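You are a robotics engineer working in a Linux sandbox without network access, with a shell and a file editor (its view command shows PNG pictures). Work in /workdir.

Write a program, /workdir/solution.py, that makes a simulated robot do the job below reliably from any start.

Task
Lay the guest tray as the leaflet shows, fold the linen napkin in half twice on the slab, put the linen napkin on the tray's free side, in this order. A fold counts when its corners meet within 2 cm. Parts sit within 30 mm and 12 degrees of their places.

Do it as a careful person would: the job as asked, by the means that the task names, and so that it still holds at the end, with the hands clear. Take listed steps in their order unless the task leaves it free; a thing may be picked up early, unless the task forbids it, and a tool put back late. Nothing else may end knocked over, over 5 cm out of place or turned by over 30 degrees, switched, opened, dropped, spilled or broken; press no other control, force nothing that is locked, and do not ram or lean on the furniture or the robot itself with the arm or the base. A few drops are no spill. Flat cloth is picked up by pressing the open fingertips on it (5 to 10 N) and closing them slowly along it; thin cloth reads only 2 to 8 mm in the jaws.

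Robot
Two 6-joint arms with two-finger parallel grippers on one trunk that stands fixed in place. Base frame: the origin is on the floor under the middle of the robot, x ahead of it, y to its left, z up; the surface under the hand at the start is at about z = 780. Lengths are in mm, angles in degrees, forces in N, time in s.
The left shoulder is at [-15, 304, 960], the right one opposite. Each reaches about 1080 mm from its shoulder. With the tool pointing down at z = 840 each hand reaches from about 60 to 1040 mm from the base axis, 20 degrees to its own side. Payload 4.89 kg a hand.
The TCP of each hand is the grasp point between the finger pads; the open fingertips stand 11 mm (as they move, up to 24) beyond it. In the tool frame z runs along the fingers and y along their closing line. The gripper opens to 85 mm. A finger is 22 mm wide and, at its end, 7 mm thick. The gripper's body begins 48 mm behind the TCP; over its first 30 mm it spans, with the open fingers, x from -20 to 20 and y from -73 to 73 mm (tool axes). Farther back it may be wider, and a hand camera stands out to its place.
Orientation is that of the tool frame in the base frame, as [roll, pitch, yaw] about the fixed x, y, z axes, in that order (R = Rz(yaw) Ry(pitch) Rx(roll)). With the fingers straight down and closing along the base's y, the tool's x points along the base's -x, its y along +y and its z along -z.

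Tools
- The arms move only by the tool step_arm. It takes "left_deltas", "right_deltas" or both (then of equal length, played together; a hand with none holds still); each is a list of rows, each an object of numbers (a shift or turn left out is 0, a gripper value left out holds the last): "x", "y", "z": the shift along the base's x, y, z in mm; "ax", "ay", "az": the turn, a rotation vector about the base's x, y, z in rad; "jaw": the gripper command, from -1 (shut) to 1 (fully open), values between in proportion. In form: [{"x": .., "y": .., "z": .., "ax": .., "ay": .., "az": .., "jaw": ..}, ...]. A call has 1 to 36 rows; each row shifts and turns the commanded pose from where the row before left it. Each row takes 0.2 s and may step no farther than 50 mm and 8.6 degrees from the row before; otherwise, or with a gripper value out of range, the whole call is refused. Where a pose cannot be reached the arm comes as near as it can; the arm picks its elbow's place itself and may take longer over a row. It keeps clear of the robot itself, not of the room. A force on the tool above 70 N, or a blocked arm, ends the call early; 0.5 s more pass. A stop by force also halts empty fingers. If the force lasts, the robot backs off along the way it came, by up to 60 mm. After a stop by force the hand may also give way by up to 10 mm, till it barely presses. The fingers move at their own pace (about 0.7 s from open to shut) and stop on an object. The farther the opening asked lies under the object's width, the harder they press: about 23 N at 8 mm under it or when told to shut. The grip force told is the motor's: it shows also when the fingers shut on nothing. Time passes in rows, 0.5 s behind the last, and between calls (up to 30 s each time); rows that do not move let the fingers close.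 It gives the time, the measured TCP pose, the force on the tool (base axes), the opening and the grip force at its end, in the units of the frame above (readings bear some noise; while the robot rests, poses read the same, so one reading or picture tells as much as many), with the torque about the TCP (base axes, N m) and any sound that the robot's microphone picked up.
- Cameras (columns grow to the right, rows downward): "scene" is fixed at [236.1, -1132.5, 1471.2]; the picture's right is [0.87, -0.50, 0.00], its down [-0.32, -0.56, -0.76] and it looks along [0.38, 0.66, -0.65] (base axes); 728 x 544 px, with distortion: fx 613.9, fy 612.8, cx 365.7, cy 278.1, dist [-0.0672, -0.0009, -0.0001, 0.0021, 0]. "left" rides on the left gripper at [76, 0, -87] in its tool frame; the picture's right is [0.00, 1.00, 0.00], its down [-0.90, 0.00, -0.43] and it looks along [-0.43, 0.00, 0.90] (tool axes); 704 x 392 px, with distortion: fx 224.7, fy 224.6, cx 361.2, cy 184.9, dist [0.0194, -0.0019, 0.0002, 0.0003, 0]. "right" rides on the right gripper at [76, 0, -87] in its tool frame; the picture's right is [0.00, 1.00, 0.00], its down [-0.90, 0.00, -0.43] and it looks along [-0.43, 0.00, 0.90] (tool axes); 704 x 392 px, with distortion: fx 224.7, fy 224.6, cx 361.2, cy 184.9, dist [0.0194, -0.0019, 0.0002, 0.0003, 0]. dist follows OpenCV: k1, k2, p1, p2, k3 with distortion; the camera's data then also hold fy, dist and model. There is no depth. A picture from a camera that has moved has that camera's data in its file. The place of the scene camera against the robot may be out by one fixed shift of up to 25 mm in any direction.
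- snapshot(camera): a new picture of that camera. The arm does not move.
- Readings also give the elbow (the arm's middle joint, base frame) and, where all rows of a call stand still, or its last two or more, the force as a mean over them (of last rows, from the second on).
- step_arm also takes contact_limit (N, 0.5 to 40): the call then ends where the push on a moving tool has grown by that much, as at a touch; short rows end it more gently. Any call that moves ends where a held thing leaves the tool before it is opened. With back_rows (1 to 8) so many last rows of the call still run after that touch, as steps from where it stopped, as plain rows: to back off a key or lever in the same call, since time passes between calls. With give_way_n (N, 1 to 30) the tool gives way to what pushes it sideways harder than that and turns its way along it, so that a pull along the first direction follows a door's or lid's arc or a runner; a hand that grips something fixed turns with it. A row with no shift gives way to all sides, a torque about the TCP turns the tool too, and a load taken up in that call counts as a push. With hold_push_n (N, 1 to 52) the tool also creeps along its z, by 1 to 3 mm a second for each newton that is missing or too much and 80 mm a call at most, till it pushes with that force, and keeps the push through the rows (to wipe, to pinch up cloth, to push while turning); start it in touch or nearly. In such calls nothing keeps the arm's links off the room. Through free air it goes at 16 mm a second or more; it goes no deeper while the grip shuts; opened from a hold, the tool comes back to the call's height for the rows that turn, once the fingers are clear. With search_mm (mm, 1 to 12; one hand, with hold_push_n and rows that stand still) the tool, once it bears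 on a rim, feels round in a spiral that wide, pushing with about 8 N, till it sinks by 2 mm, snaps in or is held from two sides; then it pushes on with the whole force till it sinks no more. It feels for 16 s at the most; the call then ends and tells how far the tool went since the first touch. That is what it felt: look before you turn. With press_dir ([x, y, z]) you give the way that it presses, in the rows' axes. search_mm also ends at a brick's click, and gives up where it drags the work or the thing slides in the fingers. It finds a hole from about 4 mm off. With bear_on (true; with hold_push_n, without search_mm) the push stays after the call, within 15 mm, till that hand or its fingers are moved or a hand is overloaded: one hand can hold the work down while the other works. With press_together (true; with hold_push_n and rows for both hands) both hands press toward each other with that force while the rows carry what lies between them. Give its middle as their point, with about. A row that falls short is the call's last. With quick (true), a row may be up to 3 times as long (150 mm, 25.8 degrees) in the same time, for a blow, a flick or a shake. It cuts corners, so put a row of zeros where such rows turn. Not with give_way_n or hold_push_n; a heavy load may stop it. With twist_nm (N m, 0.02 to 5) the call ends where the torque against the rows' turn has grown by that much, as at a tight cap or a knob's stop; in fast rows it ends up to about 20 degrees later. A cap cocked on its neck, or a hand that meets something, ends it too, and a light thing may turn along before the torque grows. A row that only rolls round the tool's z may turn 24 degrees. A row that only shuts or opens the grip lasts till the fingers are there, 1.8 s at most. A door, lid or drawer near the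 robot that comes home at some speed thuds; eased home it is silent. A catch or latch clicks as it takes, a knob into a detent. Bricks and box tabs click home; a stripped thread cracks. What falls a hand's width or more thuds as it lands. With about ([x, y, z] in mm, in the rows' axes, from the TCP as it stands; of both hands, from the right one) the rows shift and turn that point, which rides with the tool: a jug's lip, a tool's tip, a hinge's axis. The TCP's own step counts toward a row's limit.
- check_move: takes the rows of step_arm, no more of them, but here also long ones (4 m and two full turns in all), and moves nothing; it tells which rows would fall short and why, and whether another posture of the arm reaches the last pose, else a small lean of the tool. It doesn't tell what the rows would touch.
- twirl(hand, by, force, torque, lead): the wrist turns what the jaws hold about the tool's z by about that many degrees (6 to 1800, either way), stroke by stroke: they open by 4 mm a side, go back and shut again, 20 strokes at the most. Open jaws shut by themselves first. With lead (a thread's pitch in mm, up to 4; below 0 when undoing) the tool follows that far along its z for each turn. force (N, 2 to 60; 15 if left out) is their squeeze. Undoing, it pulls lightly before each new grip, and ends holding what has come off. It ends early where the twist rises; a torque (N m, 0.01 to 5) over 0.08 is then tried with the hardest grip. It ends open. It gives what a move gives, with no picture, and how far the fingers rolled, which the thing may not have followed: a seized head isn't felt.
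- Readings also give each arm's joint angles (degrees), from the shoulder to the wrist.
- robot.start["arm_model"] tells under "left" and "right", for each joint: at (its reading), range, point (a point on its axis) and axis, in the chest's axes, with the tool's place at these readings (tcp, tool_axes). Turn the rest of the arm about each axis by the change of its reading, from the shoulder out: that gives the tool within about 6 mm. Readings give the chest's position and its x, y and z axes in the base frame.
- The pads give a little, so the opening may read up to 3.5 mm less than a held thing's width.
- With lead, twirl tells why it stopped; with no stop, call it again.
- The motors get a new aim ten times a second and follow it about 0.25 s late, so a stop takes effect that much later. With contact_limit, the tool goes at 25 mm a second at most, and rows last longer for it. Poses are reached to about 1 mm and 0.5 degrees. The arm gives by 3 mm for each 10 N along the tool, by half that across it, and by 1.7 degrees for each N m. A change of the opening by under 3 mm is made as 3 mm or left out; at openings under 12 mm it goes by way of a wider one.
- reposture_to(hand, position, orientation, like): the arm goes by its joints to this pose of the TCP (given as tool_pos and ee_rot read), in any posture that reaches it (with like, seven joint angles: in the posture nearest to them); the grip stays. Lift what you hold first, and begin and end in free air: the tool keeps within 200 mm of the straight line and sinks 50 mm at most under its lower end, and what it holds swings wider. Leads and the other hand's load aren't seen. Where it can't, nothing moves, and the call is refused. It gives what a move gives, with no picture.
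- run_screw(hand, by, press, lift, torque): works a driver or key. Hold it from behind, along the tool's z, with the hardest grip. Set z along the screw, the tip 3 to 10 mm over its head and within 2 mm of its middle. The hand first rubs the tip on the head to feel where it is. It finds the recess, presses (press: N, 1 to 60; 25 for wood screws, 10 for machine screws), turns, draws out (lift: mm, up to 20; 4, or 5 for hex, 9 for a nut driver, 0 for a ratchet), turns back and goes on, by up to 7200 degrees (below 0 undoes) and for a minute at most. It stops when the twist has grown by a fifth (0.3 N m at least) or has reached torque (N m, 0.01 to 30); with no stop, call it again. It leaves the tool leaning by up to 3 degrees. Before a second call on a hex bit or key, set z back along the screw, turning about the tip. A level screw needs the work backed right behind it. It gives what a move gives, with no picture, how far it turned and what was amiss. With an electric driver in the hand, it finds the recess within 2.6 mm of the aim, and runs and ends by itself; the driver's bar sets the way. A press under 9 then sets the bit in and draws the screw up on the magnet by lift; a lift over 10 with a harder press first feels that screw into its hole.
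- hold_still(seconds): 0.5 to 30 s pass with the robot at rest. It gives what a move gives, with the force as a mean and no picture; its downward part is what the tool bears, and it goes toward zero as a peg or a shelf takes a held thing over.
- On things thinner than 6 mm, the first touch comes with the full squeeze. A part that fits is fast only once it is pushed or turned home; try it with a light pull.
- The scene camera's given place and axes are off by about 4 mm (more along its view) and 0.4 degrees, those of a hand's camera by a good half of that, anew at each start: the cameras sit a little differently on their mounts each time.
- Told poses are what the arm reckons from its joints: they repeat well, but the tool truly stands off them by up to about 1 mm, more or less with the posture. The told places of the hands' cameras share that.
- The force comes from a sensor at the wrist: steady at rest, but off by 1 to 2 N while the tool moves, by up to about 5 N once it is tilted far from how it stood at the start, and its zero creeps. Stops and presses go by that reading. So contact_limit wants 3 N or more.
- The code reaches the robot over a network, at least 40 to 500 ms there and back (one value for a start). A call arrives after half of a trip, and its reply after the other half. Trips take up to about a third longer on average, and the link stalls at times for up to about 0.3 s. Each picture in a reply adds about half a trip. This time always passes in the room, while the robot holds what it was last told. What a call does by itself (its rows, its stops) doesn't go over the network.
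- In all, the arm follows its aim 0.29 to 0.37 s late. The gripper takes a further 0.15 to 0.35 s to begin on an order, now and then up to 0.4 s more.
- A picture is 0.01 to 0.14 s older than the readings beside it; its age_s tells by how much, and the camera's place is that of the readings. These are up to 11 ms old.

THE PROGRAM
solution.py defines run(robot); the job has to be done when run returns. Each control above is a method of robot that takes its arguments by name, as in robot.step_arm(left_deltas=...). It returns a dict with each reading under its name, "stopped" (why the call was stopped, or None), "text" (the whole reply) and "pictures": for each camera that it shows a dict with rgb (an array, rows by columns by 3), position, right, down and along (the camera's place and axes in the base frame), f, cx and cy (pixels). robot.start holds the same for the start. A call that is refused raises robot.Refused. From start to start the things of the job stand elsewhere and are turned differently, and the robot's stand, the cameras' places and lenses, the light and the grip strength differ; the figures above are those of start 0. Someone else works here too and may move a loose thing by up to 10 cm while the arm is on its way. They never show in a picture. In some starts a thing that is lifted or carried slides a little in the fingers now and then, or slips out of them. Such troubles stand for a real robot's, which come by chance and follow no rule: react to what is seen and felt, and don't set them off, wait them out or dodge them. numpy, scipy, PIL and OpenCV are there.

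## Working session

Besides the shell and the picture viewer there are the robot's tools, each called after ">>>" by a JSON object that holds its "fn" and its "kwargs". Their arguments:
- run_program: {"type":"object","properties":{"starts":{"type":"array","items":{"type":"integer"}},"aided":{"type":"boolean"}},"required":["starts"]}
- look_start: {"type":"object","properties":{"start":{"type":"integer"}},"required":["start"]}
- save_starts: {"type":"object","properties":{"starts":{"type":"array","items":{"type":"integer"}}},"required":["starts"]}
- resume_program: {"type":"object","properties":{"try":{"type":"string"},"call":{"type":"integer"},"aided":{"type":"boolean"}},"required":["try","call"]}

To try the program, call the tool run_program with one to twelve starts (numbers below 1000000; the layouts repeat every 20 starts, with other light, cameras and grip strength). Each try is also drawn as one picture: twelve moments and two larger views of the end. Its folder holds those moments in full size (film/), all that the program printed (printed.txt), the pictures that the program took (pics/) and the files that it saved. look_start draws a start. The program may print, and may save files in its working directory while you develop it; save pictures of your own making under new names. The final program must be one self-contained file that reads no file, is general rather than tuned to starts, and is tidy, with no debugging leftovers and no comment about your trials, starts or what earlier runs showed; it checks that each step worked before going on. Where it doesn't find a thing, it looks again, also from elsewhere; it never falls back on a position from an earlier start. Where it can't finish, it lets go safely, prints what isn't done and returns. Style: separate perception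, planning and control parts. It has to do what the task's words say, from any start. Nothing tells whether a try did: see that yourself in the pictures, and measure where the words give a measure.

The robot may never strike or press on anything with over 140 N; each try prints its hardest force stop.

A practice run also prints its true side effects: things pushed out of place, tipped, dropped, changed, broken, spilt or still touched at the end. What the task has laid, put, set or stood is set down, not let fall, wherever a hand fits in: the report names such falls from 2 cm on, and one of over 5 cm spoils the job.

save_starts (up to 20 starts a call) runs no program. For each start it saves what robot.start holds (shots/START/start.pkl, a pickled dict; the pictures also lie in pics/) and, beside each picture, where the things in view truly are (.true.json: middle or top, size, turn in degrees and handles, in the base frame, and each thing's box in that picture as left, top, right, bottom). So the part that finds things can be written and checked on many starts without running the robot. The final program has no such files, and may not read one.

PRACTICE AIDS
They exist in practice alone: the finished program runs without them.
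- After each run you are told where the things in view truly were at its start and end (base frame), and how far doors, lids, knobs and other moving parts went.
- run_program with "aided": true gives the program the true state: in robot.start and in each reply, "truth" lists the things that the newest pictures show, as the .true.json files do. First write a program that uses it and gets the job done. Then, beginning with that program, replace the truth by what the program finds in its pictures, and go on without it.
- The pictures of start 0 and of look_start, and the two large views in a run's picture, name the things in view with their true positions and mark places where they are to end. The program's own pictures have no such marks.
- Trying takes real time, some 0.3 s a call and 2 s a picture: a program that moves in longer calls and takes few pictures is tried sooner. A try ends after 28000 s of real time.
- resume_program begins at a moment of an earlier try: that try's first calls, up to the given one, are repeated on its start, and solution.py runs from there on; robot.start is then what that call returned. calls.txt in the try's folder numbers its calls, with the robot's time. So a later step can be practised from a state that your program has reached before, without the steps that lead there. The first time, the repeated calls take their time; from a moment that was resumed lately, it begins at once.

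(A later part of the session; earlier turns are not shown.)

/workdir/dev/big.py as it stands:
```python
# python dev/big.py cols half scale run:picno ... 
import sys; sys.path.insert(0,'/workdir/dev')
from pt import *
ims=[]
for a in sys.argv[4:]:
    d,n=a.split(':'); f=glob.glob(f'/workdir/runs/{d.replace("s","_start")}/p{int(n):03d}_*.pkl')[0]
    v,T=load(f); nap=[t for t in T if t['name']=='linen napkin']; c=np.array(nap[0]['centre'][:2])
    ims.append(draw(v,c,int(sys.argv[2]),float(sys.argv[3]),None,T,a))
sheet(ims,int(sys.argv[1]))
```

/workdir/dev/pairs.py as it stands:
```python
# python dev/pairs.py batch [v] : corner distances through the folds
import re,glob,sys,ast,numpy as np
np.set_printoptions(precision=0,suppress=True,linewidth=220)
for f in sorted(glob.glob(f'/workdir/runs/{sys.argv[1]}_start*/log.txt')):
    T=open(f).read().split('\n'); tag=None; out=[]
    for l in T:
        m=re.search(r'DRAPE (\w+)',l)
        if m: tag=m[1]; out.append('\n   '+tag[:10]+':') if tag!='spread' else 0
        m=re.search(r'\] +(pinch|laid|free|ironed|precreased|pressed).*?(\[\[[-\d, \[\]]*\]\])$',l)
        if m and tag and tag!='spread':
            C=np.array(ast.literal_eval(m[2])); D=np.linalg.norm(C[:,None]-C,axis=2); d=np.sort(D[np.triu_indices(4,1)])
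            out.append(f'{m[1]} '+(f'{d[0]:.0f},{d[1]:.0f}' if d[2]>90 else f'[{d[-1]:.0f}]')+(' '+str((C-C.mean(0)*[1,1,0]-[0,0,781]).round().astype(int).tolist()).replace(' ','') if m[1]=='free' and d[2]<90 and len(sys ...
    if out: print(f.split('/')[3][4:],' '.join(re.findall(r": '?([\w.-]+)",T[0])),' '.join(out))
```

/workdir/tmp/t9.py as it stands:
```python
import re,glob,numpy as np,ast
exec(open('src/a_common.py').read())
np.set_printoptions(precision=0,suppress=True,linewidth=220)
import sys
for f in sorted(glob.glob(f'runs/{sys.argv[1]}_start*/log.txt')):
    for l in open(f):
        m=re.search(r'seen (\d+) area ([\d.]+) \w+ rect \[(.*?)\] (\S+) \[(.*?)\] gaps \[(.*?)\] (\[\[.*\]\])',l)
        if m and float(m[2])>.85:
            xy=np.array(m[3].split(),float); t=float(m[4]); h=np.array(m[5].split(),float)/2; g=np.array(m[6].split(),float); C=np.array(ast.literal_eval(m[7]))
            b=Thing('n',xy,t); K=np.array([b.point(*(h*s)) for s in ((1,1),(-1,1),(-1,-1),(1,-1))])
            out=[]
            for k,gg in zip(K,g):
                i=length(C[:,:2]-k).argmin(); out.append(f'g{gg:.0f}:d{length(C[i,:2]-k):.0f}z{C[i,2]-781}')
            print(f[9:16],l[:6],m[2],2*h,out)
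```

>>> {"fn": "run_program", "kwargs": {"starts": [60,61,62,63,64,65,66,67,68,69,70,71], "aided": true}}

```text
start 60: the program ran to its end; ended at 387 s after 129 calls; force stops 0; side effects: none; picture: runs/046_start60/film.png
truly, at the start (base frame, mm): guest tray middle [595.0, -400.0, 792.0], turned -89.0 degrees; teacup middle [866.0, -662.0, 811.0], turned 13.0 degrees; teacup middle [725.0, -79.0, 811.0], turned 131.0 degrees; creamer middle [806.0, -544.0, 813.0], turned -88.0 degrees; tea saucer middle [544.0, -22.0, 791.0], turned -5.0 degrees; wrapped tea cake middle [798.0, -426.0, 791.0], turned -103.0 degrees; wrapped rice cake middle [805.0, -322.0, 791.0], turned -96.0 degrees; linen napkin middle [556.0, -848.0, 799.0], its own corners [[562.0, -822.0, 781.0], [519.0, -916.0, 781.0], [532.0, -849.0, 837.0], [574.0, -723.0, 781.0]], 25% lying open; slab top [920.0, -300.0, 780.0], turned -90.0 degrees; tray's free side top [546.0, -315.0, 782.0], turned -89.0 degrees
truly, at the end (base frame, mm): guest tray middle [595.0, -400.0, 792.0], turned -89.0 degrees; teacup middle [866.0, -662.0, 811.0], turned 13.0 degrees; teacup middle [677.0, -290.0, 814.0], turned 90.0 degrees; creamer middle [806.0, -544.0, 813.0], turned -88.0 degrees; tea saucer middle [541.0, -486.0, 794.0], turned -5.0 degrees; wrapped tea cake middle [798.0, -426.0, 791.0], turned -103.0 degrees; wrapped rice cake middle [805.0, -322.0, 791.0], turned -96.0 degrees; linen napkin middle [541.0, -312.0, 788.0], its own corners [[459.0, -238.0, 786.0], [476.0, -231.0, 784.0], [493.0, -263.0, 788.0], [493.0, -257.0, 786.0]], 28% lying open; slab top [920.0, -300.0, 780.0], turned -90.0 degrees; tray's free side top [546.0, -315.0, 782.0], turned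 -89.0 degrees

start 61: the program ran to its end; ended at 377 s after 136 calls; force stops 0; side effects: none; picture: runs/046_start61/film.png
truly, at the start (base frame, mm): guest tray middle [400.0, -260.0, 792.0], turned -90.0 degrees; teacup middle [610.0, -557.0, 811.0], turned 80.0 degrees; teacup middle [548.0, 42.0, 811.0], turned 100.0 degrees; creamer middle [621.0, -401.0, 813.0], turned -82.0 degrees; tea saucer middle [361.0, 76.0, 791.0], turned -130.0 degrees; wrapped tea cake middle [595.0, -328.0, 791.0], turned -93.0 degrees; wrapped rice cake middle [603.0, -183.0, 791.0], turned -99.0 degrees; linen napkin middle [341.0, -626.0, 797.0], its own corners [[355.0, -608.0, 781.0], [284.0, -697.0, 781.0], [418.0, -725.0, 781.0], [394.0, -507.0, 781.0]], 34% lying open; slab top [720.0, -150.0, 780.0], turned -90.0 degrees; tray's free side top [352.0, -175.0, 782.0], turned -90.0 degrees; leaflet middle [813.0, -290.0, 913.0], turned -85.0 degrees
truly, at the end (base frame, mm): guest tray middle [400.0, -260.0, 792.0], turned -90.0 degrees; teacup middle [610.0, -557.0, 811.0], turned 80.0 degrees; teacup middle [485.0, -153.0, 814.0], turned 90.0 degrees; creamer middle [621.0, -401.0, 813.0], turned -82.0 degrees; tea saucer middle [342.0, -349.0, 794.0], turned -130.0 degrees; wrapped tea cake middle [595.0, -328.0, 791.0], turned -93.0 degrees; wrapped rice cake middle [603.0, -183.0, 791.0], turned -99.0 degrees; linen napkin middle [446.0, 106.0, 799.0], its own corners [[432.0, 94.0, 780.0], [408.0, 26.0, 781.0], [429.0, 154.0, 788.0], [440.0, 142.0, 788.0]], 25% lying open; slab top [720.0, -150.0, 780.0], turned -90.0 degrees; tray's free side top [352.0, -175.0, 782.0], turned -90.0 degrees; large cup middle [539.0, 558.0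, 814.0], turned 58.0 degrees; tower post middle [480.0, -890.0, 894.0], turned -90.0 degrees
Not finished: the napkin does not lie open

start 62: the program ran to its end; ended at 462 s after 181 calls; force stops 0; side effects: none; picture: runs/046_start62/film.png
truly, at the start (base frame, mm): guest tray middle [437.0, -347.0, 792.0], turned -90.0 degrees; teacup middle [696.0, -632.0, 811.0], turned -34.0 degrees; teacup middle [569.0, -28.0, 811.0], turned -29.0 degrees; creamer middle [690.0, -482.0, 813.0], turned -109.0 degrees; tea saucer middle [395.0, 29.0, 791.0], turned -94.0 degrees; wrapped tea cake middle [663.0, -391.0, 791.0], turned -94.0 degrees; wrapped rice cake middle [654.0, -300.0, 791.0], turned -98.0 degrees; linen napkin middle [330.0, -763.0, 796.0], its own corners [[367.0, -757.0, 781.0], [330.0, -845.0, 781.0], [382.0, -753.0, 801.0], [352.0, -623.0, 781.0]], 27% lying open; slab top [770.0, -250.0, 780.0], turned -90.0 degrees; tray's free side top [390.0, -262.0, 782.0], turned -90.0 degrees; tower post middle [530.0, -990.0, 894.0], turned -90.0 degrees
truly, at the end (base frame, mm): guest tray middle [437.0, -347.0, 792.0], turned -90.0 degrees; teacup middle [696.0, -632.0, 811.0], turned -34.0 degrees; teacup middle [522.0, -239.0, 814.0], turned 90.0 degrees; creamer middle [690.0, -482.0, 813.0], turned -109.0 degrees; tea saucer middle [378.0, -434.0, 794.0], turned -93.0 degrees; wrapped tea cake middle [663.0, -391.0, 791.0], turned -94.0 degrees; wrapped rice cake middle [654.0, -300.0, 791.0], turned -98.0 degrees; linen napkin middle [388.0, -255.0, 793.0], its own corners [[296.0, -238.0, 795.0], [312.0, -214.0, 784.0], [351.0, -199.0, 795.0], [396.0, -159.0, 805.0]], 28% lying open; slab top [770.0, -250.0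, 780.0], turned -90.0 degrees; tray's free side top [390.0, -262.0, 782.0], turned -90.0 degrees; large cup middle [589.0, 458.0, 814.0], turned 58.0 degrees

start 63: the program ran to its end; ended at 470 s after 168 calls; force stops 0; side effects: none; picture: runs/046_start63/film.png
truly, at the start (base frame, mm): guest tray middle [500.0, -210.0, 792.0], turned -90.0 degrees; teacup middle [754.0, -524.0, 811.0], turned -20.0 degrees; teacup middle [637.0, 139.0, 811.0], turned -175.0 degrees; creamer middle [724.0, -338.0, 813.0], turned -72.0 degrees; tea saucer middle [464.0, 150.0, 791.0], turned -92.0 degrees; wrapped tea cake middle [693.0, -261.0, 791.0], turned -104.0 degrees; wrapped rice cake middle [705.0, -176.0, 791.0], turned -112.0 degrees; linen napkin middle [424.0, -621.0, 797.0], its own corners [[438.0, -617.0, 781.0], [397.0, -699.0, 781.0], [471.0, -711.0, 781.0], [480.0, -490.0, 781.0]], 34% lying open; slab top [820.0, -100.0, 780.0], turned -90.0 degrees; tray's free side top [452.0, -125.0, 782.0], turned -90.0 degrees; tower post middle [580.0, -840.0, 894.0], turned -90.0 degrees; tower post middle [580.0, -895.0, 894.0], turned -90.0 degrees; leaflet middle [881.0, -160.0, 913.0], turned -88.0 degrees; filter stone middle [470.0, -870.0, 799.0], turned -90.0 degrees
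truly, at the end (base frame, mm): guest tray middle [500.0, -210.0, 792.0], turned -90.0 degrees; teacup middle [754.0, -524.0, 811.0], turned -20.0 degrees; teacup middle [584.0, -100.0, 814.0], turned 90.0 degrees; creamer middle [724.0, -338.0, 813.0], turned -72.0 degrees; tea saucer middle [444.0, -297.0, 794.0], turned -92.0 degrees; wrapped tea cake middle [693.0, -261.0, 791.0], turned -104.0 degrees; wrapped rice cake middle [705.0, -176.0, 791.0], turned -112.0 degrees; linen napkin middle [570.0, 248.0, 781.0], its own corners [[434.0, 117.0, 781.0], [703.0, 121.0, 781.0], [697.0, 378.0, 781.0], [474.0, 345.0, 781.0]], 98% lying open; slab top [820.0, -100.0, 780.0], turned -90.0 degrees; tray's free side top [452.0, -125.0, 782.0], turned -90.0 degrees; large cup middle [639.0, 608.0, 814.0], turned 58.0 degrees; tower post middle [580.0, -840.0, 894.0], turned -90.0 degrees
Not finished: the napkin does not lie open

start 64: the program ran to its end; ended at 380 s after 129 calls; force stops 0; side effects: none; picture: runs/046_start64/film.png
truly, at the start (base frame, mm): guest tray middle [600.0, -310.0, 792.0], turned -90.0 degrees; teacup middle [964.0, -635.0, 811.0], turned -98.0 degrees; teacup middle [727.0, 27.0, 811.0], turned -90.0 degrees; creamer middle [808.0, -464.0, 813.0], turned -87.0 degrees; tea saucer middle [507.0, 23.0, 791.0], turned 76.0 degrees; wrapped tea cake middle [803.0, -374.0, 791.0], turned -97.0 degrees; wrapped rice cake middle [788.0, -227.0, 791.0], turned -79.0 degrees; linen napkin middle [516.0, -715.0, 796.0], its own corners [[529.0, -703.0, 781.0], [525.0, -795.0, 807.0], [573.0, -795.0, 781.0], [539.0, -575.0, 781.0]], 31% lying open; slab top [920.0, -200.0, 780.0], turned -90.0 degrees; tray's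 free side top [552.0, -225.0, 782.0], turned -90.0 degrees; tower post middle [680.0, -940.0, 894.0], turned -90.0 degrees
truly, at the end (base frame, mm): guest tray middle [600.0, -310.0, 792.0], turned -90.0 degrees; teacup middle [964.0, -635.0, 811.0], turned -98.0 degrees; teacup middle [683.0, -202.0, 814.0], turned 89.0 degrees; creamer middle [808.0, -464.0, 813.0], turned -87.0 degrees; tea saucer middle [543.0, -397.0, 794.0], turned 76.0 degrees; wrapped tea cake middle [803.0, -374.0, 791.0], turned -97.0 degrees; wrapped rice cake middle [788.0, -227.0, 791.0], turned -79.0 degrees; linen napkin middle [549.0, -224.0, 792.0], its own corners [[484.0, -150.0, 796.0], [486.0, -143.0, 790.0], [488.0, -179.0, 789.0], [489.0, -177.0, 789.0]], 25% lying open; slab top [920.0, -200.0, 780.0], turned -90.0 degrees; tray's free side top [552.0, -225.0, 782.0], turned -90.0 degrees; large cup middle [739.0, 508.0, 814.0], turned 58.0 degrees

start 65: the program ran to its end; ended at 390 s after 142 calls; force stops 0; side effects: none; picture: runs/046_start65/film.png
truly, at the start (base frame, mm): guest tray middle [555.0, -353.0, 792.0], turned -91.0 degrees; teacup middle [736.0, -694.0, 811.0], turned -115.0 degrees; teacup middle [686.0, -26.0, 811.0], turned 2.0 degrees; creamer middle [785.0, -504.0, 813.0], turned -97.0 degrees; tea saucer middle [486.0, -14.0, 791.0], turned -114.0 degrees; wrapped tea cake middle [767.0, -378.0, 791.0], turned -93.0 degrees; wrapped rice cake middle [764.0, -277.0, 791.0], turned -95.0 degrees; linen napkin middle [503.0, -721.0, 797.0], its own corners [[513.0, -721.0, 781.0], [463.0, -800.0, 781.0], [494.0, -710.0, 828.0], [557.0, -595.0, 781.0]], 27% lying open; slab top [870.0, -250.0, 780.0], turned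 -90.0 degrees; tray's free side top [509.0, -267.0, 782.0], turned -91.0 degrees
truly, at the end (base frame, mm): guest tray middle [555.0, -353.0, 792.0], turned -91.0 degrees; teacup middle [736.0, -694.0, 811.0], turned -115.0 degrees; teacup middle [643.0, -249.0, 814.0], turned 89.0 degrees; creamer middle [785.0, -504.0, 813.0], turned -97.0 degrees; tea saucer middle [500.0, -440.0, 794.0], turned -114.0 degrees; wrapped tea cake middle [767.0, -378.0, 791.0], turned -93.0 degrees; wrapped rice cake middle [764.0, -277.0, 791.0], turned -95.0 degrees; linen napkin middle [508.0, -297.0, 791.0], its own corners [[447.0, -245.0, 810.0], [433.0, -253.0, 791.0], [431.0, -256.0, 792.0], [457.0, -237.0, 805.0]], 24% lying open; slab top [870.0, -250.0, 780.0], turned -90.0 degrees; tray's free side top [509.0, -267.0, 782.0], turned -91.0 degrees; large cup middle [689.0, 458.0, 814.0], turned 58.0 degrees

start 66: the program ran to its end; ended at 380 s after 152 calls; force stops 0; side effects: none; picture: runs/046_start66/film.png
truly, at the start (base frame, mm): guest tray middle [465.0, -247.0, 792.0], turned -86.0 degrees; teacup middle [749.0, -577.0, 811.0], turned 93.0 degrees; teacup middle [605.0, 64.0, 811.0], turned -5.0 degrees; creamer middle [687.0, -380.0, 813.0], turned -106.0 degrees; tea saucer middle [402.0, 132.0, 791.0], turned 100.0 degrees; wrapped tea cake middle [714.0, -272.0, 791.0], turned -83.0 degrees; wrapped rice cake middle [716.0, -198.0, 791.0], turned -91.0 degrees; linen napkin middle [380.0, -625.0, 795.0], its own corners [[425.0, -656.0, 784.0], [391.0, -715.0, 781.0], [445.0, -563.0, 812.0], [406.0, -507.0, 781.0]], 26% lying open; slab top [820.0, -150.0, 780.0], turned -90.0 degrees; tray's free side top [411.0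, -166.0, 782.0], turned -86.0 degrees; large cup middle [639.0, 558.0, 814.0], turned 58.0 degrees
truly, at the end (base frame, mm): guest tray middle [465.0, -247.0, 792.0], turned -86.0 degrees; teacup middle [749.0, -577.0, 811.0], turned 93.0 degrees; teacup middle [542.0, -134.0, 814.0], turned 93.0 degrees; creamer middle [687.0, -380.0, 813.0], turned -106.0 degrees; tea saucer middle [418.0, -341.0, 794.0], turned 129.0 degrees; wrapped tea cake middle [714.0, -272.0, 791.0], turned -83.0 degrees; wrapped rice cake middle [716.0, -198.0, 791.0], turned -91.0 degrees; linen napkin middle [407.0, -188.0, 788.0], its own corners [[366.0, -116.0, 786.0], [369.0, -116.0, 787.0], [315.0, -178.0, 813.0], [313.0, -148.0, 801.0]], 31% lying open; slab top [820.0, -150.0, 780.0], turned -90.0 degrees; tray's free side top [411.0, -166.0, 782.0], turned -86.0 degrees; large cup middle [639.0, 558.0, 814.0], turned 58.0 degrees

start 67: the program ran to its end; ended at 490 s after 192 calls; force stops 0; side effects: none; picture: runs/046_start67/film.png
truly, at the start (base frame, mm): guest tray middle [550.0, -260.0, 792.0], turned -90.0 degrees; teacup middle [792.0, -538.0, 811.0], turned -148.0 degrees; teacup middle [672.0, 57.0, 811.0], turned 16.0 degrees; creamer middle [755.0, -381.0, 813.0], turned -110.0 degrees; tea saucer middle [488.0, 108.0, 791.0], turned -14.0 degrees; wrapped tea cake middle [740.0, -301.0, 791.0], turned -87.0 degrees; wrapped rice cake middle [739.0, -183.0, 791.0], turned -104.0 degrees; linen napkin middle [473.0, -684.0, 798.0], its own corners [[506.0, -687.0, 781.0], [470.0, -770.0, 781.0], [519.0, -664.0, 802.0], [502.0, -554.0, 781.0]], 25% lying open; slab top [870.0, -150.0, 780.0], turned -90.0 degrees; tray's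 free side top [502.0, -175.0, 782.0], turned -90.0 degrees; leaflet middle [933.0, -161.0, 913.0], turned -90.0 degrees
truly, at the end (base frame, mm): guest tray middle [550.0, -260.0, 792.0], turned -90.0 degrees; teacup middle [792.0, -538.0, 811.0], turned -148.0 degrees; teacup middle [636.0, -154.0, 814.0], turned 86.0 degrees; creamer middle [755.0, -381.0, 813.0], turned -110.0 degrees; tea saucer middle [495.0, -350.0, 794.0], turned -14.0 degrees; wrapped tea cake middle [740.0, -301.0, 791.0], turned -87.0 degrees; wrapped rice cake middle [739.0, -183.0, 791.0], turned -104.0 degrees; linen napkin middle [503.0, -182.0, 792.0], its own corners [[438.0, -128.0, 785.0], [436.0, -124.0, 784.0], [449.0, -101.0, 784.0], [466.0, -103.0, 786.0]], 25% lying open; slab top [870.0, -150.0, 780.0], turned -90.0 degrees; tray's free side top [502.0, -175.0, 782.0], turned -90.0 degrees; large cup middle [689.0, 558.0, 814.0], turned 58.0 degrees

start 68: the program ran to its end; ended at 534 s after 172 calls; force stops 0; side effects: none; picture: runs/046_start68/film.png
truly, at the start (base frame, mm): guest tray middle [603.0, -409.0, 792.0], turned -90.0 degrees; teacup middle [859.0, -739.0, 811.0], turned -11.0 degrees; teacup middle [746.0, -103.0, 811.0], turned 82.0 degrees; creamer middle [811.0, -572.0, 813.0], turned -91.0 degrees; tea saucer middle [538.0, -57.0, 791.0], turned -152.0 degrees; wrapped tea cake middle [806.0, -428.0, 791.0], turned -65.0 degrees; wrapped rice cake middle [795.0, -322.0, 791.0], turned -83.0 degrees; linen napkin middle [552.0, -858.0, 795.0], its own corners [[554.0, -838.0, 781.0], [499.0, -932.0, 781.0], [666.0, -919.0, 781.0], [602.0, -734.0, 781.0]], 33% lying open; slab top [920.0, -300.0, 780.0], turned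 -90.0 degrees; tray's free side top [555.0, -324.0, 782.0], turned -90.0 degrees
truly, at the end (base frame, mm): guest tray middle [603.0, -409.0, 792.0], turned -90.0 degrees; teacup middle [859.0, -739.0, 811.0], turned -11.0 degrees; teacup middle [688.0, -302.0, 814.0], turned 89.0 degrees; creamer middle [811.0, -572.0, 813.0], turned -91.0 degrees; tea saucer middle [549.0, -498.0, 794.0], turned -152.0 degrees; wrapped tea cake middle [806.0, -428.0, 791.0], turned -65.0 degrees; wrapped rice cake middle [795.0, -322.0, 791.0], turned -83.0 degrees; linen napkin middle [662.0, 70.0, 782.0], its own corners [[535.0, 196.0, 781.0], [546.0, -41.0, 781.0], [765.0, -44.0, 781.0], [786.0, 182.0, 783.0]], 94% lying open; slab top [920.0, -300.0, 780.0], turned -90.0 degrees; tray's free side top [555.0, -324.0, 782.0], turned -90.0 degrees
Not finished: the napkin does not lie open

start 69: the program ran to its end; ended at 340 s after 129 calls; force stops 0; side effects: none; picture: runs/046_start69/film.png
truly, at the start (base frame, mm): guest tray middle [536.0, -309.0, 792.0], turned -91.0 degrees; teacup middle [735.0, -615.0, 811.0], turned -172.0 degrees; teacup middle [695.0, 8.0, 811.0], turned 36.0 degrees; creamer middle [736.0, -473.0, 813.0], turned -90.0 degrees; tea saucer middle [469.0, 29.0, 791.0], turned -97.0 degrees; wrapped tea cake middle [767.0, -316.0, 791.0], turned -92.0 degrees; wrapped rice cake middle [768.0, -223.0, 791.0], turned -84.0 degrees; linen napkin middle [495.0, -755.0, 796.0], its own corners [[508.0, -749.0, 781.0], [493.0, -846.0, 781.0], [491.0, -715.0, 815.0], [525.0, -618.0, 781.0]], 24% lying open; slab top [870.0, -200.0, 780.0], turned -90.0 degrees; tray's free side top [489.0, -224.0, 782.0], turned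 -91.0 degrees; leaflet middle [911.0, -239.0, 913.0], turned -91.0 degrees
truly, at the end (base frame, mm): guest tray middle [536.0, -309.0, 792.0], turned -91.0 degrees; teacup middle [735.0, -615.0, 811.0], turned -172.0 degrees; teacup middle [620.0, -201.0, 814.0], turned 92.0 degrees; creamer middle [736.0, -473.0, 813.0], turned -90.0 degrees; tea saucer middle [480.0, -397.0, 794.0], turned -97.0 degrees; wrapped tea cake middle [767.0, -316.0, 791.0], turned -92.0 degrees; wrapped rice cake middle [768.0, -223.0, 791.0], turned -84.0 degrees; linen napkin middle [496.0, -235.0, 788.0], its own corners [[446.0, -156.0, 784.0], [434.0, -189.0, 785.0], [413.0, -186.0, 791.0], [450.0, -156.0, 785.0]], 28% lying open; tray's free side top [489.0, -224.0, 782.0], turned -91.0 degrees; large cup middle [689.0, 508.0, 814.0], turned 58.0 degrees

start 70: the program ran to its end; ended at 503 s after 175 calls; force stops 0; side effects: none; picture: runs/046_start70/film.png
truly, at the start (base frame, mm): guest tray middle [551.0, -388.0, 792.0], turned -91.0 degrees; teacup middle [753.0, -684.0, 811.0], turned -163.0 degrees; teacup middle [673.0, -101.0, 811.0], turned 8.0 degrees; creamer middle [784.0, -572.0, 813.0], turned -91.0 degrees; tea saucer middle [512.0, -51.0, 791.0], turned -89.0 degrees; wrapped tea cake middle [755.0, -424.0, 791.0], turned -76.0 degrees; wrapped rice cake middle [756.0, -347.0, 791.0], turned -86.0 degrees; linen napkin middle [498.0, -812.0, 796.0], its own corners [[505.0, -797.0, 784.0], [470.0, -892.0, 781.0], [526.0, -900.0, 781.0], [556.0, -686.0, 781.0]], 33% lying open; slab top [870.0, -300.0, 780.0], turned -90.0 degrees; tray's free side top [504.0, -303.0, 782.0], turned -91.0 degrees
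truly, at the end (base frame, mm): guest tray middle [551.0, -388.0, 792.0], turned -91.0 degrees; teacup middle [753.0, -684.0, 811.0], turned -163.0 degrees; teacup middle [635.0, -281.0, 814.0], turned 91.0 degrees; creamer middle [784.0, -572.0, 813.0], turned -91.0 degrees; tea saucer middle [496.0, -473.0, 794.0], turned -86.0 degrees; wrapped tea cake middle [755.0, -424.0, 791.0], turned -76.0 degrees; wrapped rice cake middle [756.0, -347.0, 791.0], turned -86.0 degrees; linen napkin middle [500.0, -317.0, 789.0], its own corners [[437.0, -265.0, 787.0], [435.0, -274.0, 793.0], [426.0, -267.0, 792.0], [444.0, -236.0, 787.0]], 26% lying open; slab top [870.0, -300.0, 780.0], turned -90.0 degrees; tray's free side top [504.0, -303.0, 782.0], turned -91.0 degrees; large cup middle [689.0, 408.0, 814.0], turned 58.0 degrees

start 71: the program ran to its end; ended at 365 s after 134 calls; force stops 0; side effects: none; picture: runs/046_start71/film.png
truly, at the start (base frame, mm): guest tray middle [473.0, -260.0, 792.0], turned -87.0 degrees; teacup middle [723.0, -552.0, 811.0], turned 174.0 degrees; teacup middle [597.0, 56.0, 811.0], turned 74.0 degrees; creamer middle [725.0, -418.0, 813.0], turned -87.0 degrees; tea saucer middle [403.0, 128.0, 791.0], turned 173.0 degrees; wrapped tea cake middle [695.0, -326.0, 791.0], turned -115.0 degrees; wrapped rice cake middle [677.0, -197.0, 791.0], turned -72.0 degrees; linen napkin middle [514.0, -637.0, 796.0], its own corners [[535.0, -640.0, 781.0], [491.0, -723.0, 781.0], [582.0, -656.0, 789.0], [584.0, -527.0, 781.0]], 30% lying open; slab top [820.0, -150.0, 780.0], turned -90.0 degrees; tray's free side top [420.0, -177.0, 782.0], turned -87.0 degrees; tower post middle [580.0, -890.0, 894.0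], turned -90.0 degrees; leaflet middle [913.0, -205.0, 913.0], turned -102.0 degrees; tower post middle [580.0, -945.0, 894.0], turned -90.0 degrees; filter stone middle [470.0, -920.0, 799.0], turned -90.0 degrees; tank lid middle [385.0, -965.0, 796.0], turned -90.0 degrees
truly, at the end (base frame, mm): guest tray middle [473.0, -260.0, 792.0], turned -87.0 degrees; teacup middle [723.0, -552.0, 811.0], turned 174.0 degrees; teacup middle [552.0, -147.0, 814.0], turned 94.0 degrees; creamer middle [725.0, -418.0, 813.0], turned -87.0 degrees; tea saucer middle [421.0, -349.0, 794.0], turned 173.0 degrees; wrapped tea cake middle [695.0, -326.0, 791.0], turned -115.0 degrees; wrapped rice cake middle [677.0, -197.0, 791.0], turned -72.0 degrees; linen napkin middle [570.0, 219.0, 784.0], its own corners [[451.0, 366.0, 784.0], [650.0, 285.0, 781.0], [699.0, 112.0, 785.0], [442.0, 105.0, 782.0]], 82% lying open; slab top [820.0, -150.0, 780.0], turned -90.0 degrees; tray's free side top [420.0, -177.0, 782.0], turned -87.0 degrees; large cup middle [639.0, 558.0, 814.0], turned 58.0 degrees
Not finished: the napkin does not lie open
```

```bash
cd /workdir; python dev/pairs.py 046 v; python tmp/t9.py 046 | cut -c1-150
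```

```text
start60 27 14 0 82 8 
   fold_once: pinch 237,241 laid 1,6 free 1,5 
   fold_again: pinch 1,9 laid [32] free [32] [[-19,-4,2],[-2,0,0],[12,2,2],[8,0,1]] 
   serve: pinch [34] laid [40] free [42] [[-21,9,5],[-4,16,3],[13,-16,7],[13,-10,5]]
start62 24 4 1 60 8 
   fold_once: pinch 237,240 laid 7,7 free 7,8 
   fold_again: pinch 6,9 laid [134] free [135] [[-21,58,0],[-17,28,-1],[-6,-27,0],[44,-59,21]] 
   serve: pinch [136] laid [129] free [128] [[-43,-36,14],[-27,-12,3],[12,4,14],[57,44,24]]
start64 24 8 0 70 8 
   fold_once: pinch 239,241 laid 2,8 free 2,8 
   fold_again: pinch 2,8 laid [29] free [30] [[-20,-3,9],[0,7,2],[10,-2,7],[8,-2,6]] 
   serve: pinch [30] laid [35] free [36] [[-3,12,15],[-1,19,9],[1,-17,8],[2,-15,8]]
start65 21 8 0 70 8 
   fold_once: pinch 234,238 laid 4,5 free 3,5 
   fold_again: pinch 3,7 laid [25] free [25] [[-8,5,11],[-2,7,8],[7,4,6],[4,-16,17]] 
   serve: pinch [27] laid [35] free [35] [[5,3,29],[-9,-5,10],[-11,-8,11],[15,11,24]]
start66 24 12 0 60 8 
   fold_once: pinch 241,241 laid 5,8 free 5,8 
   fold_again: pinch 8,20 laid [39] free [38] [[5,1,1],[15,3,5],[3,-14,1],[-22,9,0]] 
   serve: pinch [36] laid [86] free [86] [[25,24,5],[28,24,6],[-26,-38,32],[-28,-8,20]]
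start67 27 10 0 70 8 
   fold_once: pinch 238,240 laid 7,13 free 7,13 
   fold_again: pinch 2,13 laid [23] free [23] [[6,2,7],[6,-2,5],[-14,-8,0],[3,7,3]] 
   serve: pinch [27] laid [40] free [38] [[-9,-14,4],[-11,-10,3],[2,13,3],[19,11,5]]
start69 21 4 1 60 8 
   fold_once: pinch 225,239 laid 5,6 free 5,7 
   fold_again: pinch 6,16 laid [53] free [50] [[2,-3,4],[18,-10,4],[0,-10,5],[-20,22,0]] 
   serve: pinch [50] laid [48] free [48] [[10,16,3],[-2,-17,4],[-23,-14,10],[14,16,4]]
start70 27 6 1 82 8 
   fold_once: pinch 233,235 laid 1,3 free 1,2 
   fold_again: pinch 3,3 laid [20] free [19] [[4,2,5],[9,6,10],[-4,-4,7],[-8,-2,7]] 
   serve: pinch [19] laid [40] free [40] [[2,-4,6],[0,-14,12],[-10,-6,11],[8,24,6]]
start60 [187]  0.96 [273. 268.] ['g8:d6z0', 'g2:d1z0', 'g3:d6z1', 'g12:d6z0']
start60 [224]  0.98 [273. 272.] ['g4:d4z0', 'g2:d2z0', 'g4:d5z1', 'g4:d5z0']
start60 [228]  0.98 [272. 272.] ['g5:d1z0', 'g2:d1z0', 'g3:d3z1', 'g3:d5z0']
start60 [238]  0.98 [273. 272.] ['g4:d4z0', 'g3:d3z0', 'g4:d2z1', 'g1:d2z0']
start61 [212]  0.92 [267. 265.] ['g39:d80z0', 'g1:d6z6', 'g14:d12z0', 'g6:d9z0']
start62 [208]  0.91 [265. 264.] ['g3:d4z0', 'g11:d19z0', 'g27:d32z-1', 'g1:d6z2']
start62 [257]  0.94 [270. 270.] ['g12:d8z3', 'g22:d18z0', 'g6:d4z0', 'g13:d10z2']
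start62 [297]  0.97 [273. 272.] ['g6:d3z2', 'g13:d10z0', 'g7:d6z0', 'g3:d1z3']
start62 [312]  0.97 [273. 272.] ['g6:d4z2', 'g9:d7z0', 'g7:d7z0', 'g3:d1z3']
start62 [328]  0.98 [272. 272.] ['g6:d3z2', 'g4:d2z0', 'g6:d5z0', 'g3:d1z3']
start62 [333]  0.97 [272. 271.] ['g5:d4z2', 'g3:d2z0', 'g6:d5z0', 'g3:d1z3']
start62 [341]  0.98 [272. 272.] ['g6:d3z2', 'g4:d1z0', 'g6:d3z0', 'g3:d1z3']
start63 [264]  0.91 [267. 265.] ['g8:d4z2', 'g3:d4z0', 'g26:d22z0', 'g31:d62z0']
start63 [314]  0.94 [270. 268.] ['g11:d7z1', 'g9:d7z0', 'g18:d17z0', 'g4:d2z0']
start63 [355]  0.94 [269. 268.] ['g8:d4z1', 'g7:d4z0', 'g24:d21z0', 'g4:d2z0']
start63 [371]  0.94 [270. 268.] ['g8:d4z1', 'g8:d5z0', 'g22:d19z0', 'g5:d2z0']
start63 [389]  0.94 [269. 268.] ['g8:d4z1', 'g7:d4z0', 'g20:d16z0', 'g4:d2z0']
start63 [421]  0.93 [269. 269.] ['g27:d23z0', 'g7:d4z0', 'g17:d14z0', 'g8:d5z0']
start63 [466]  0.95 [271. 270.] ['g30:d56z0', 'g7:d3z0', 'g11:d9z0', 'g14:d9z0']
start64 [185]  0.95 [272. 269.] ['g9:d6z0', 'g-0:d2z2', 'g21:d18z0', 'g11:d9z0']
start64 [224]  0.97 [272. 272.] ['g3:d3z0', 'g4:d1z0', 'g2:d2z2', 'g7:d5z2']
start64 [228]  0.97 [272. 271.] ['g3:d2z0', 'g4:d1z0', 'g1:d3z2', 'g7:d5z2']
start64 [235]  0.97 [272. 272.] ['g4:d1z0', 'g1:d3z2', 'g8:d5z2', 'g2:d2z0']
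start65 [217]  0.93 [270. 265.] ['g23:d32z-1', 'g2:d1z1', 'g6:d3z0', 'g7:d7z1']
start65 [233]  0.96 [271. 270.] ['g6:d2z0', 'g5:d4z2', 'g11:d9z0', 'g5:d5z2']
start65 [246]  0.96 [270. 270.] ['g4:d4z2', 'g7:d4z0', 'g6:d4z2', 'g5:d1z0']
start65 [250]  0.96 [270. 270.] ['g7:d4z0', 'g5:d4z2', 'g5:d1z0', 'g5:d3z2']
start65 [256]  0.96 [270. 270.] ['g8:d4z0', 'g5:d2z2', 'g5:d2z0', 'g5:d5z2']
start66 [188]  0.96 [272. 270.] ['g8:d7z0', 'g1:d4z0', 'g5:d3z1', 'g16:d19z0']
start66 [217]  0.97 [272. 271.] ['g3:d2z0', 'g2:d4z0', 'g5:d3z1', 'g9:d10z0']
start66 [229]  0.97 [272. 271.] ['g3:d2z0', 'g2:d5z0', 'g5:d4z1', 'g9:d10z0']
start66 [244]  0.98 [273. 271.] ['g3:d2z0', 'g2:d4z0', 'g6:d3z1', 'g1:d5z0']
start66 [248]  0.98 [273. 271.] ['g4:d2z0', 'g2:d4z0', 'g6:d3z1', 'g1:d3z0']
start66 [254]  0.98 [273. 272.] ['g5:d3z0', 'g2:d6z0', 'g7:d2z1', 'g0:d4z0']
start67 [173]  0.96 [273. 269.] ['g15:d15z0', 'g1:d2z0', 'g17:d13z1', 'g12:d7z0']
start67 [215]  0.97 [272. 271.] ['g1:d2z0', 'g12:d8z1', 'g4:d2z0', 'g8:d7z0']
start67 [227]  0.96 [271. 270.] ['g-1:d3z0', 'g15:d12z1', 'g3:d2z0', 'g7:d6z0']
start67 [243]  0.95 [271. 268.] ['g-1:d4z0', 'g20:d16z1', 'g4:d3z0', 'g7:d6z0']
start67 [286]  0.98 [275. 272.] ['g4:d2z3', 'g11:d13z0', 'g8:d5z1', 'g3:d1z0']
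start67 [321]  0.97 [272. 271.] ['g5:d4z2', 'g-0:d4z0', 'g12:d8z1', 'g2:d3z0']
start67 [335]  0.98 [274. 272.] ['g4:d4z2', 'g-0:d3z0', 'g9:d5z1', 'g2:d3z0']
start67 [354]  0.98 [273. 272.] ['g5:d4z2', 'g1:d3z0', 'g8:d5z1', 'g2:d2z0']
start67 [360]  0.98 [273. 272.] ['g5:d4z2', 'g0:d3z0', 'g8:d5z1', 'g3:d2z0']
start67 [368]  0.98 [274. 272.] ['g5:d5z2', 'g2:d4z0', 'g9:d5z1', 'g2:d2z0']
start68 [329]  0.95 [271. 271.] ['g21:d34z3', 'g9:d12z0', 'g21:d21z0', 'g5:d5z3']
start68 [378]  0.96 [274. 268.] ['g16:d27z0', 'g2:d7z0', 'g23:d23z1', 'g7:d7z3']
start68 [412]  0.96 [273. 272.] ['g16:d25z0', 'g2:d5z0', 'g20:d20z1', 'g8:d7z3']
start68 [446]  0.97 [273. 272.] ['g16:d30z0', 'g2:d6z0', 'g18:d20z2', 'g8:d7z3']
start68 [502]  0.96 [272. 271.] ['g6:d5z4', 'g17:d32z0', 'g24:d44z0', 'g13:d12z3']
start68 [530]  0.94 [273. 270.] ['g18:d32z0', 'g22:d41z0', 'g26:d24z2', 'g14:d12z0']
start69 [164]  0.94 [272. 265.] ['g9:d8z2', 'g2:d2z0', 'g22:d20z0', 'g9:d9z8']
start69 [204]  0.97 [272. 271.] ['g2:d2z0', 'g1:d2z2', 'g2:d2z0', 'g3:d4z5']
start69 [207]  0.97 [272. 271.] ['g2:d3z5', 'g2:d0z0', 'g2:d2z2', 'g2:d2z0']
start69 [213]  0.97 [272. 271.] ['g2:d2z0', 'g1:d2z2', 'g1:d2z0', 'g2:d2z5']
start70 [217]  0.92 [266. 264.] ['g17:d19z0', 'g24:d40z0', 'g2:d3z1', 'g-1:d4z10']
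start70 [243]  0.90 [266. 263.] ['g21:d31z-1', 'g23:d19z0', 'g14:d13z9', 'g15:d19z0']
start70 [310]  0.91 [267. 262.] ['g3:d2z0', 'g15:d12z0', 'g6:d4z7', 'g20:d21z0']
start70 [341]  0.94 [268. 266.] ['g3:d1z0', 'g3:d2z0', 'g7:d4z7', 'g8:d8z0']
start70 [348]  0.94 [268. 266.] ['g4:d3z0', 'g3:d0z0', 'g8:d5z7', 'g10:d7z0']
start70 [357]  0.94 [268. 265.] ['g4:d0z0', 'g4:d2z0', 'g7:d5z7', 'g8:d7z0']
start71 [239]  0.89 [266. 262.] ['g25:d20z1', 'g20:d18z0', 'g7:d7z0', 'g9:d5z6']
start71 [281]  0.91 [268. 265.] ['g8:d6z3', 'g15:d14z2', 'g9:d6z0', 'g28:d23z3']
```

```bash
cd /workdir && ls runs/046_start70/ | tr '\n' ' '; A=""; for s in 60 64 65 66 67 69 70; do for t in close_fold_again close_serve; do n=$(ls runs/046_start$s/p*_$t.pkl | sed 's/.*\/p\([0-9]*\)_.*/\1/'); A="$A 046s$s:$n"; done; done; python dev/big.py 4 115 0.5 $A
```

```text
calls.txt events.pkl film film.png log.txt p001_right_leaflet.pkl p002_left_.pkl p003_left_.pkl p004_right_.pkl p005_right_.pkl p006_right_tray.pkl p007_right_carry_cup_1.pkl p008_right_cup_1.pkl p009_right_tray.pkl p010_right_carry_saucer.pkl p011_right_saucer.pkl p012_right_saucer.pkl p013_right_tray.pkl p014_right_carry_saucer.pkl p015_right_saucer.pkl p016_right_.pkl p017_left_spread.pkl p018_left_spread.pkl p019_left_spread.pkl p020_left_spread.pkl p021_left_iron.pkl p022_left_iron.pkl p023_left_iron.pkl p024_left_iron.pkl p025_left_fold_once.pkl p026_left_fold_once.pkl p027_left_fold_once.pkl p028_left_fold_once.pkl p029_left_fold_once.pkl p030_left_fold_again.pkl p031_left_fold_again.pkl p032_left_fold_again.pkl p033_left_close_fold_again.pkl p034_right_serve.pkl p035_right_close_serve.pkl pics printed.txt solution.py 
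```

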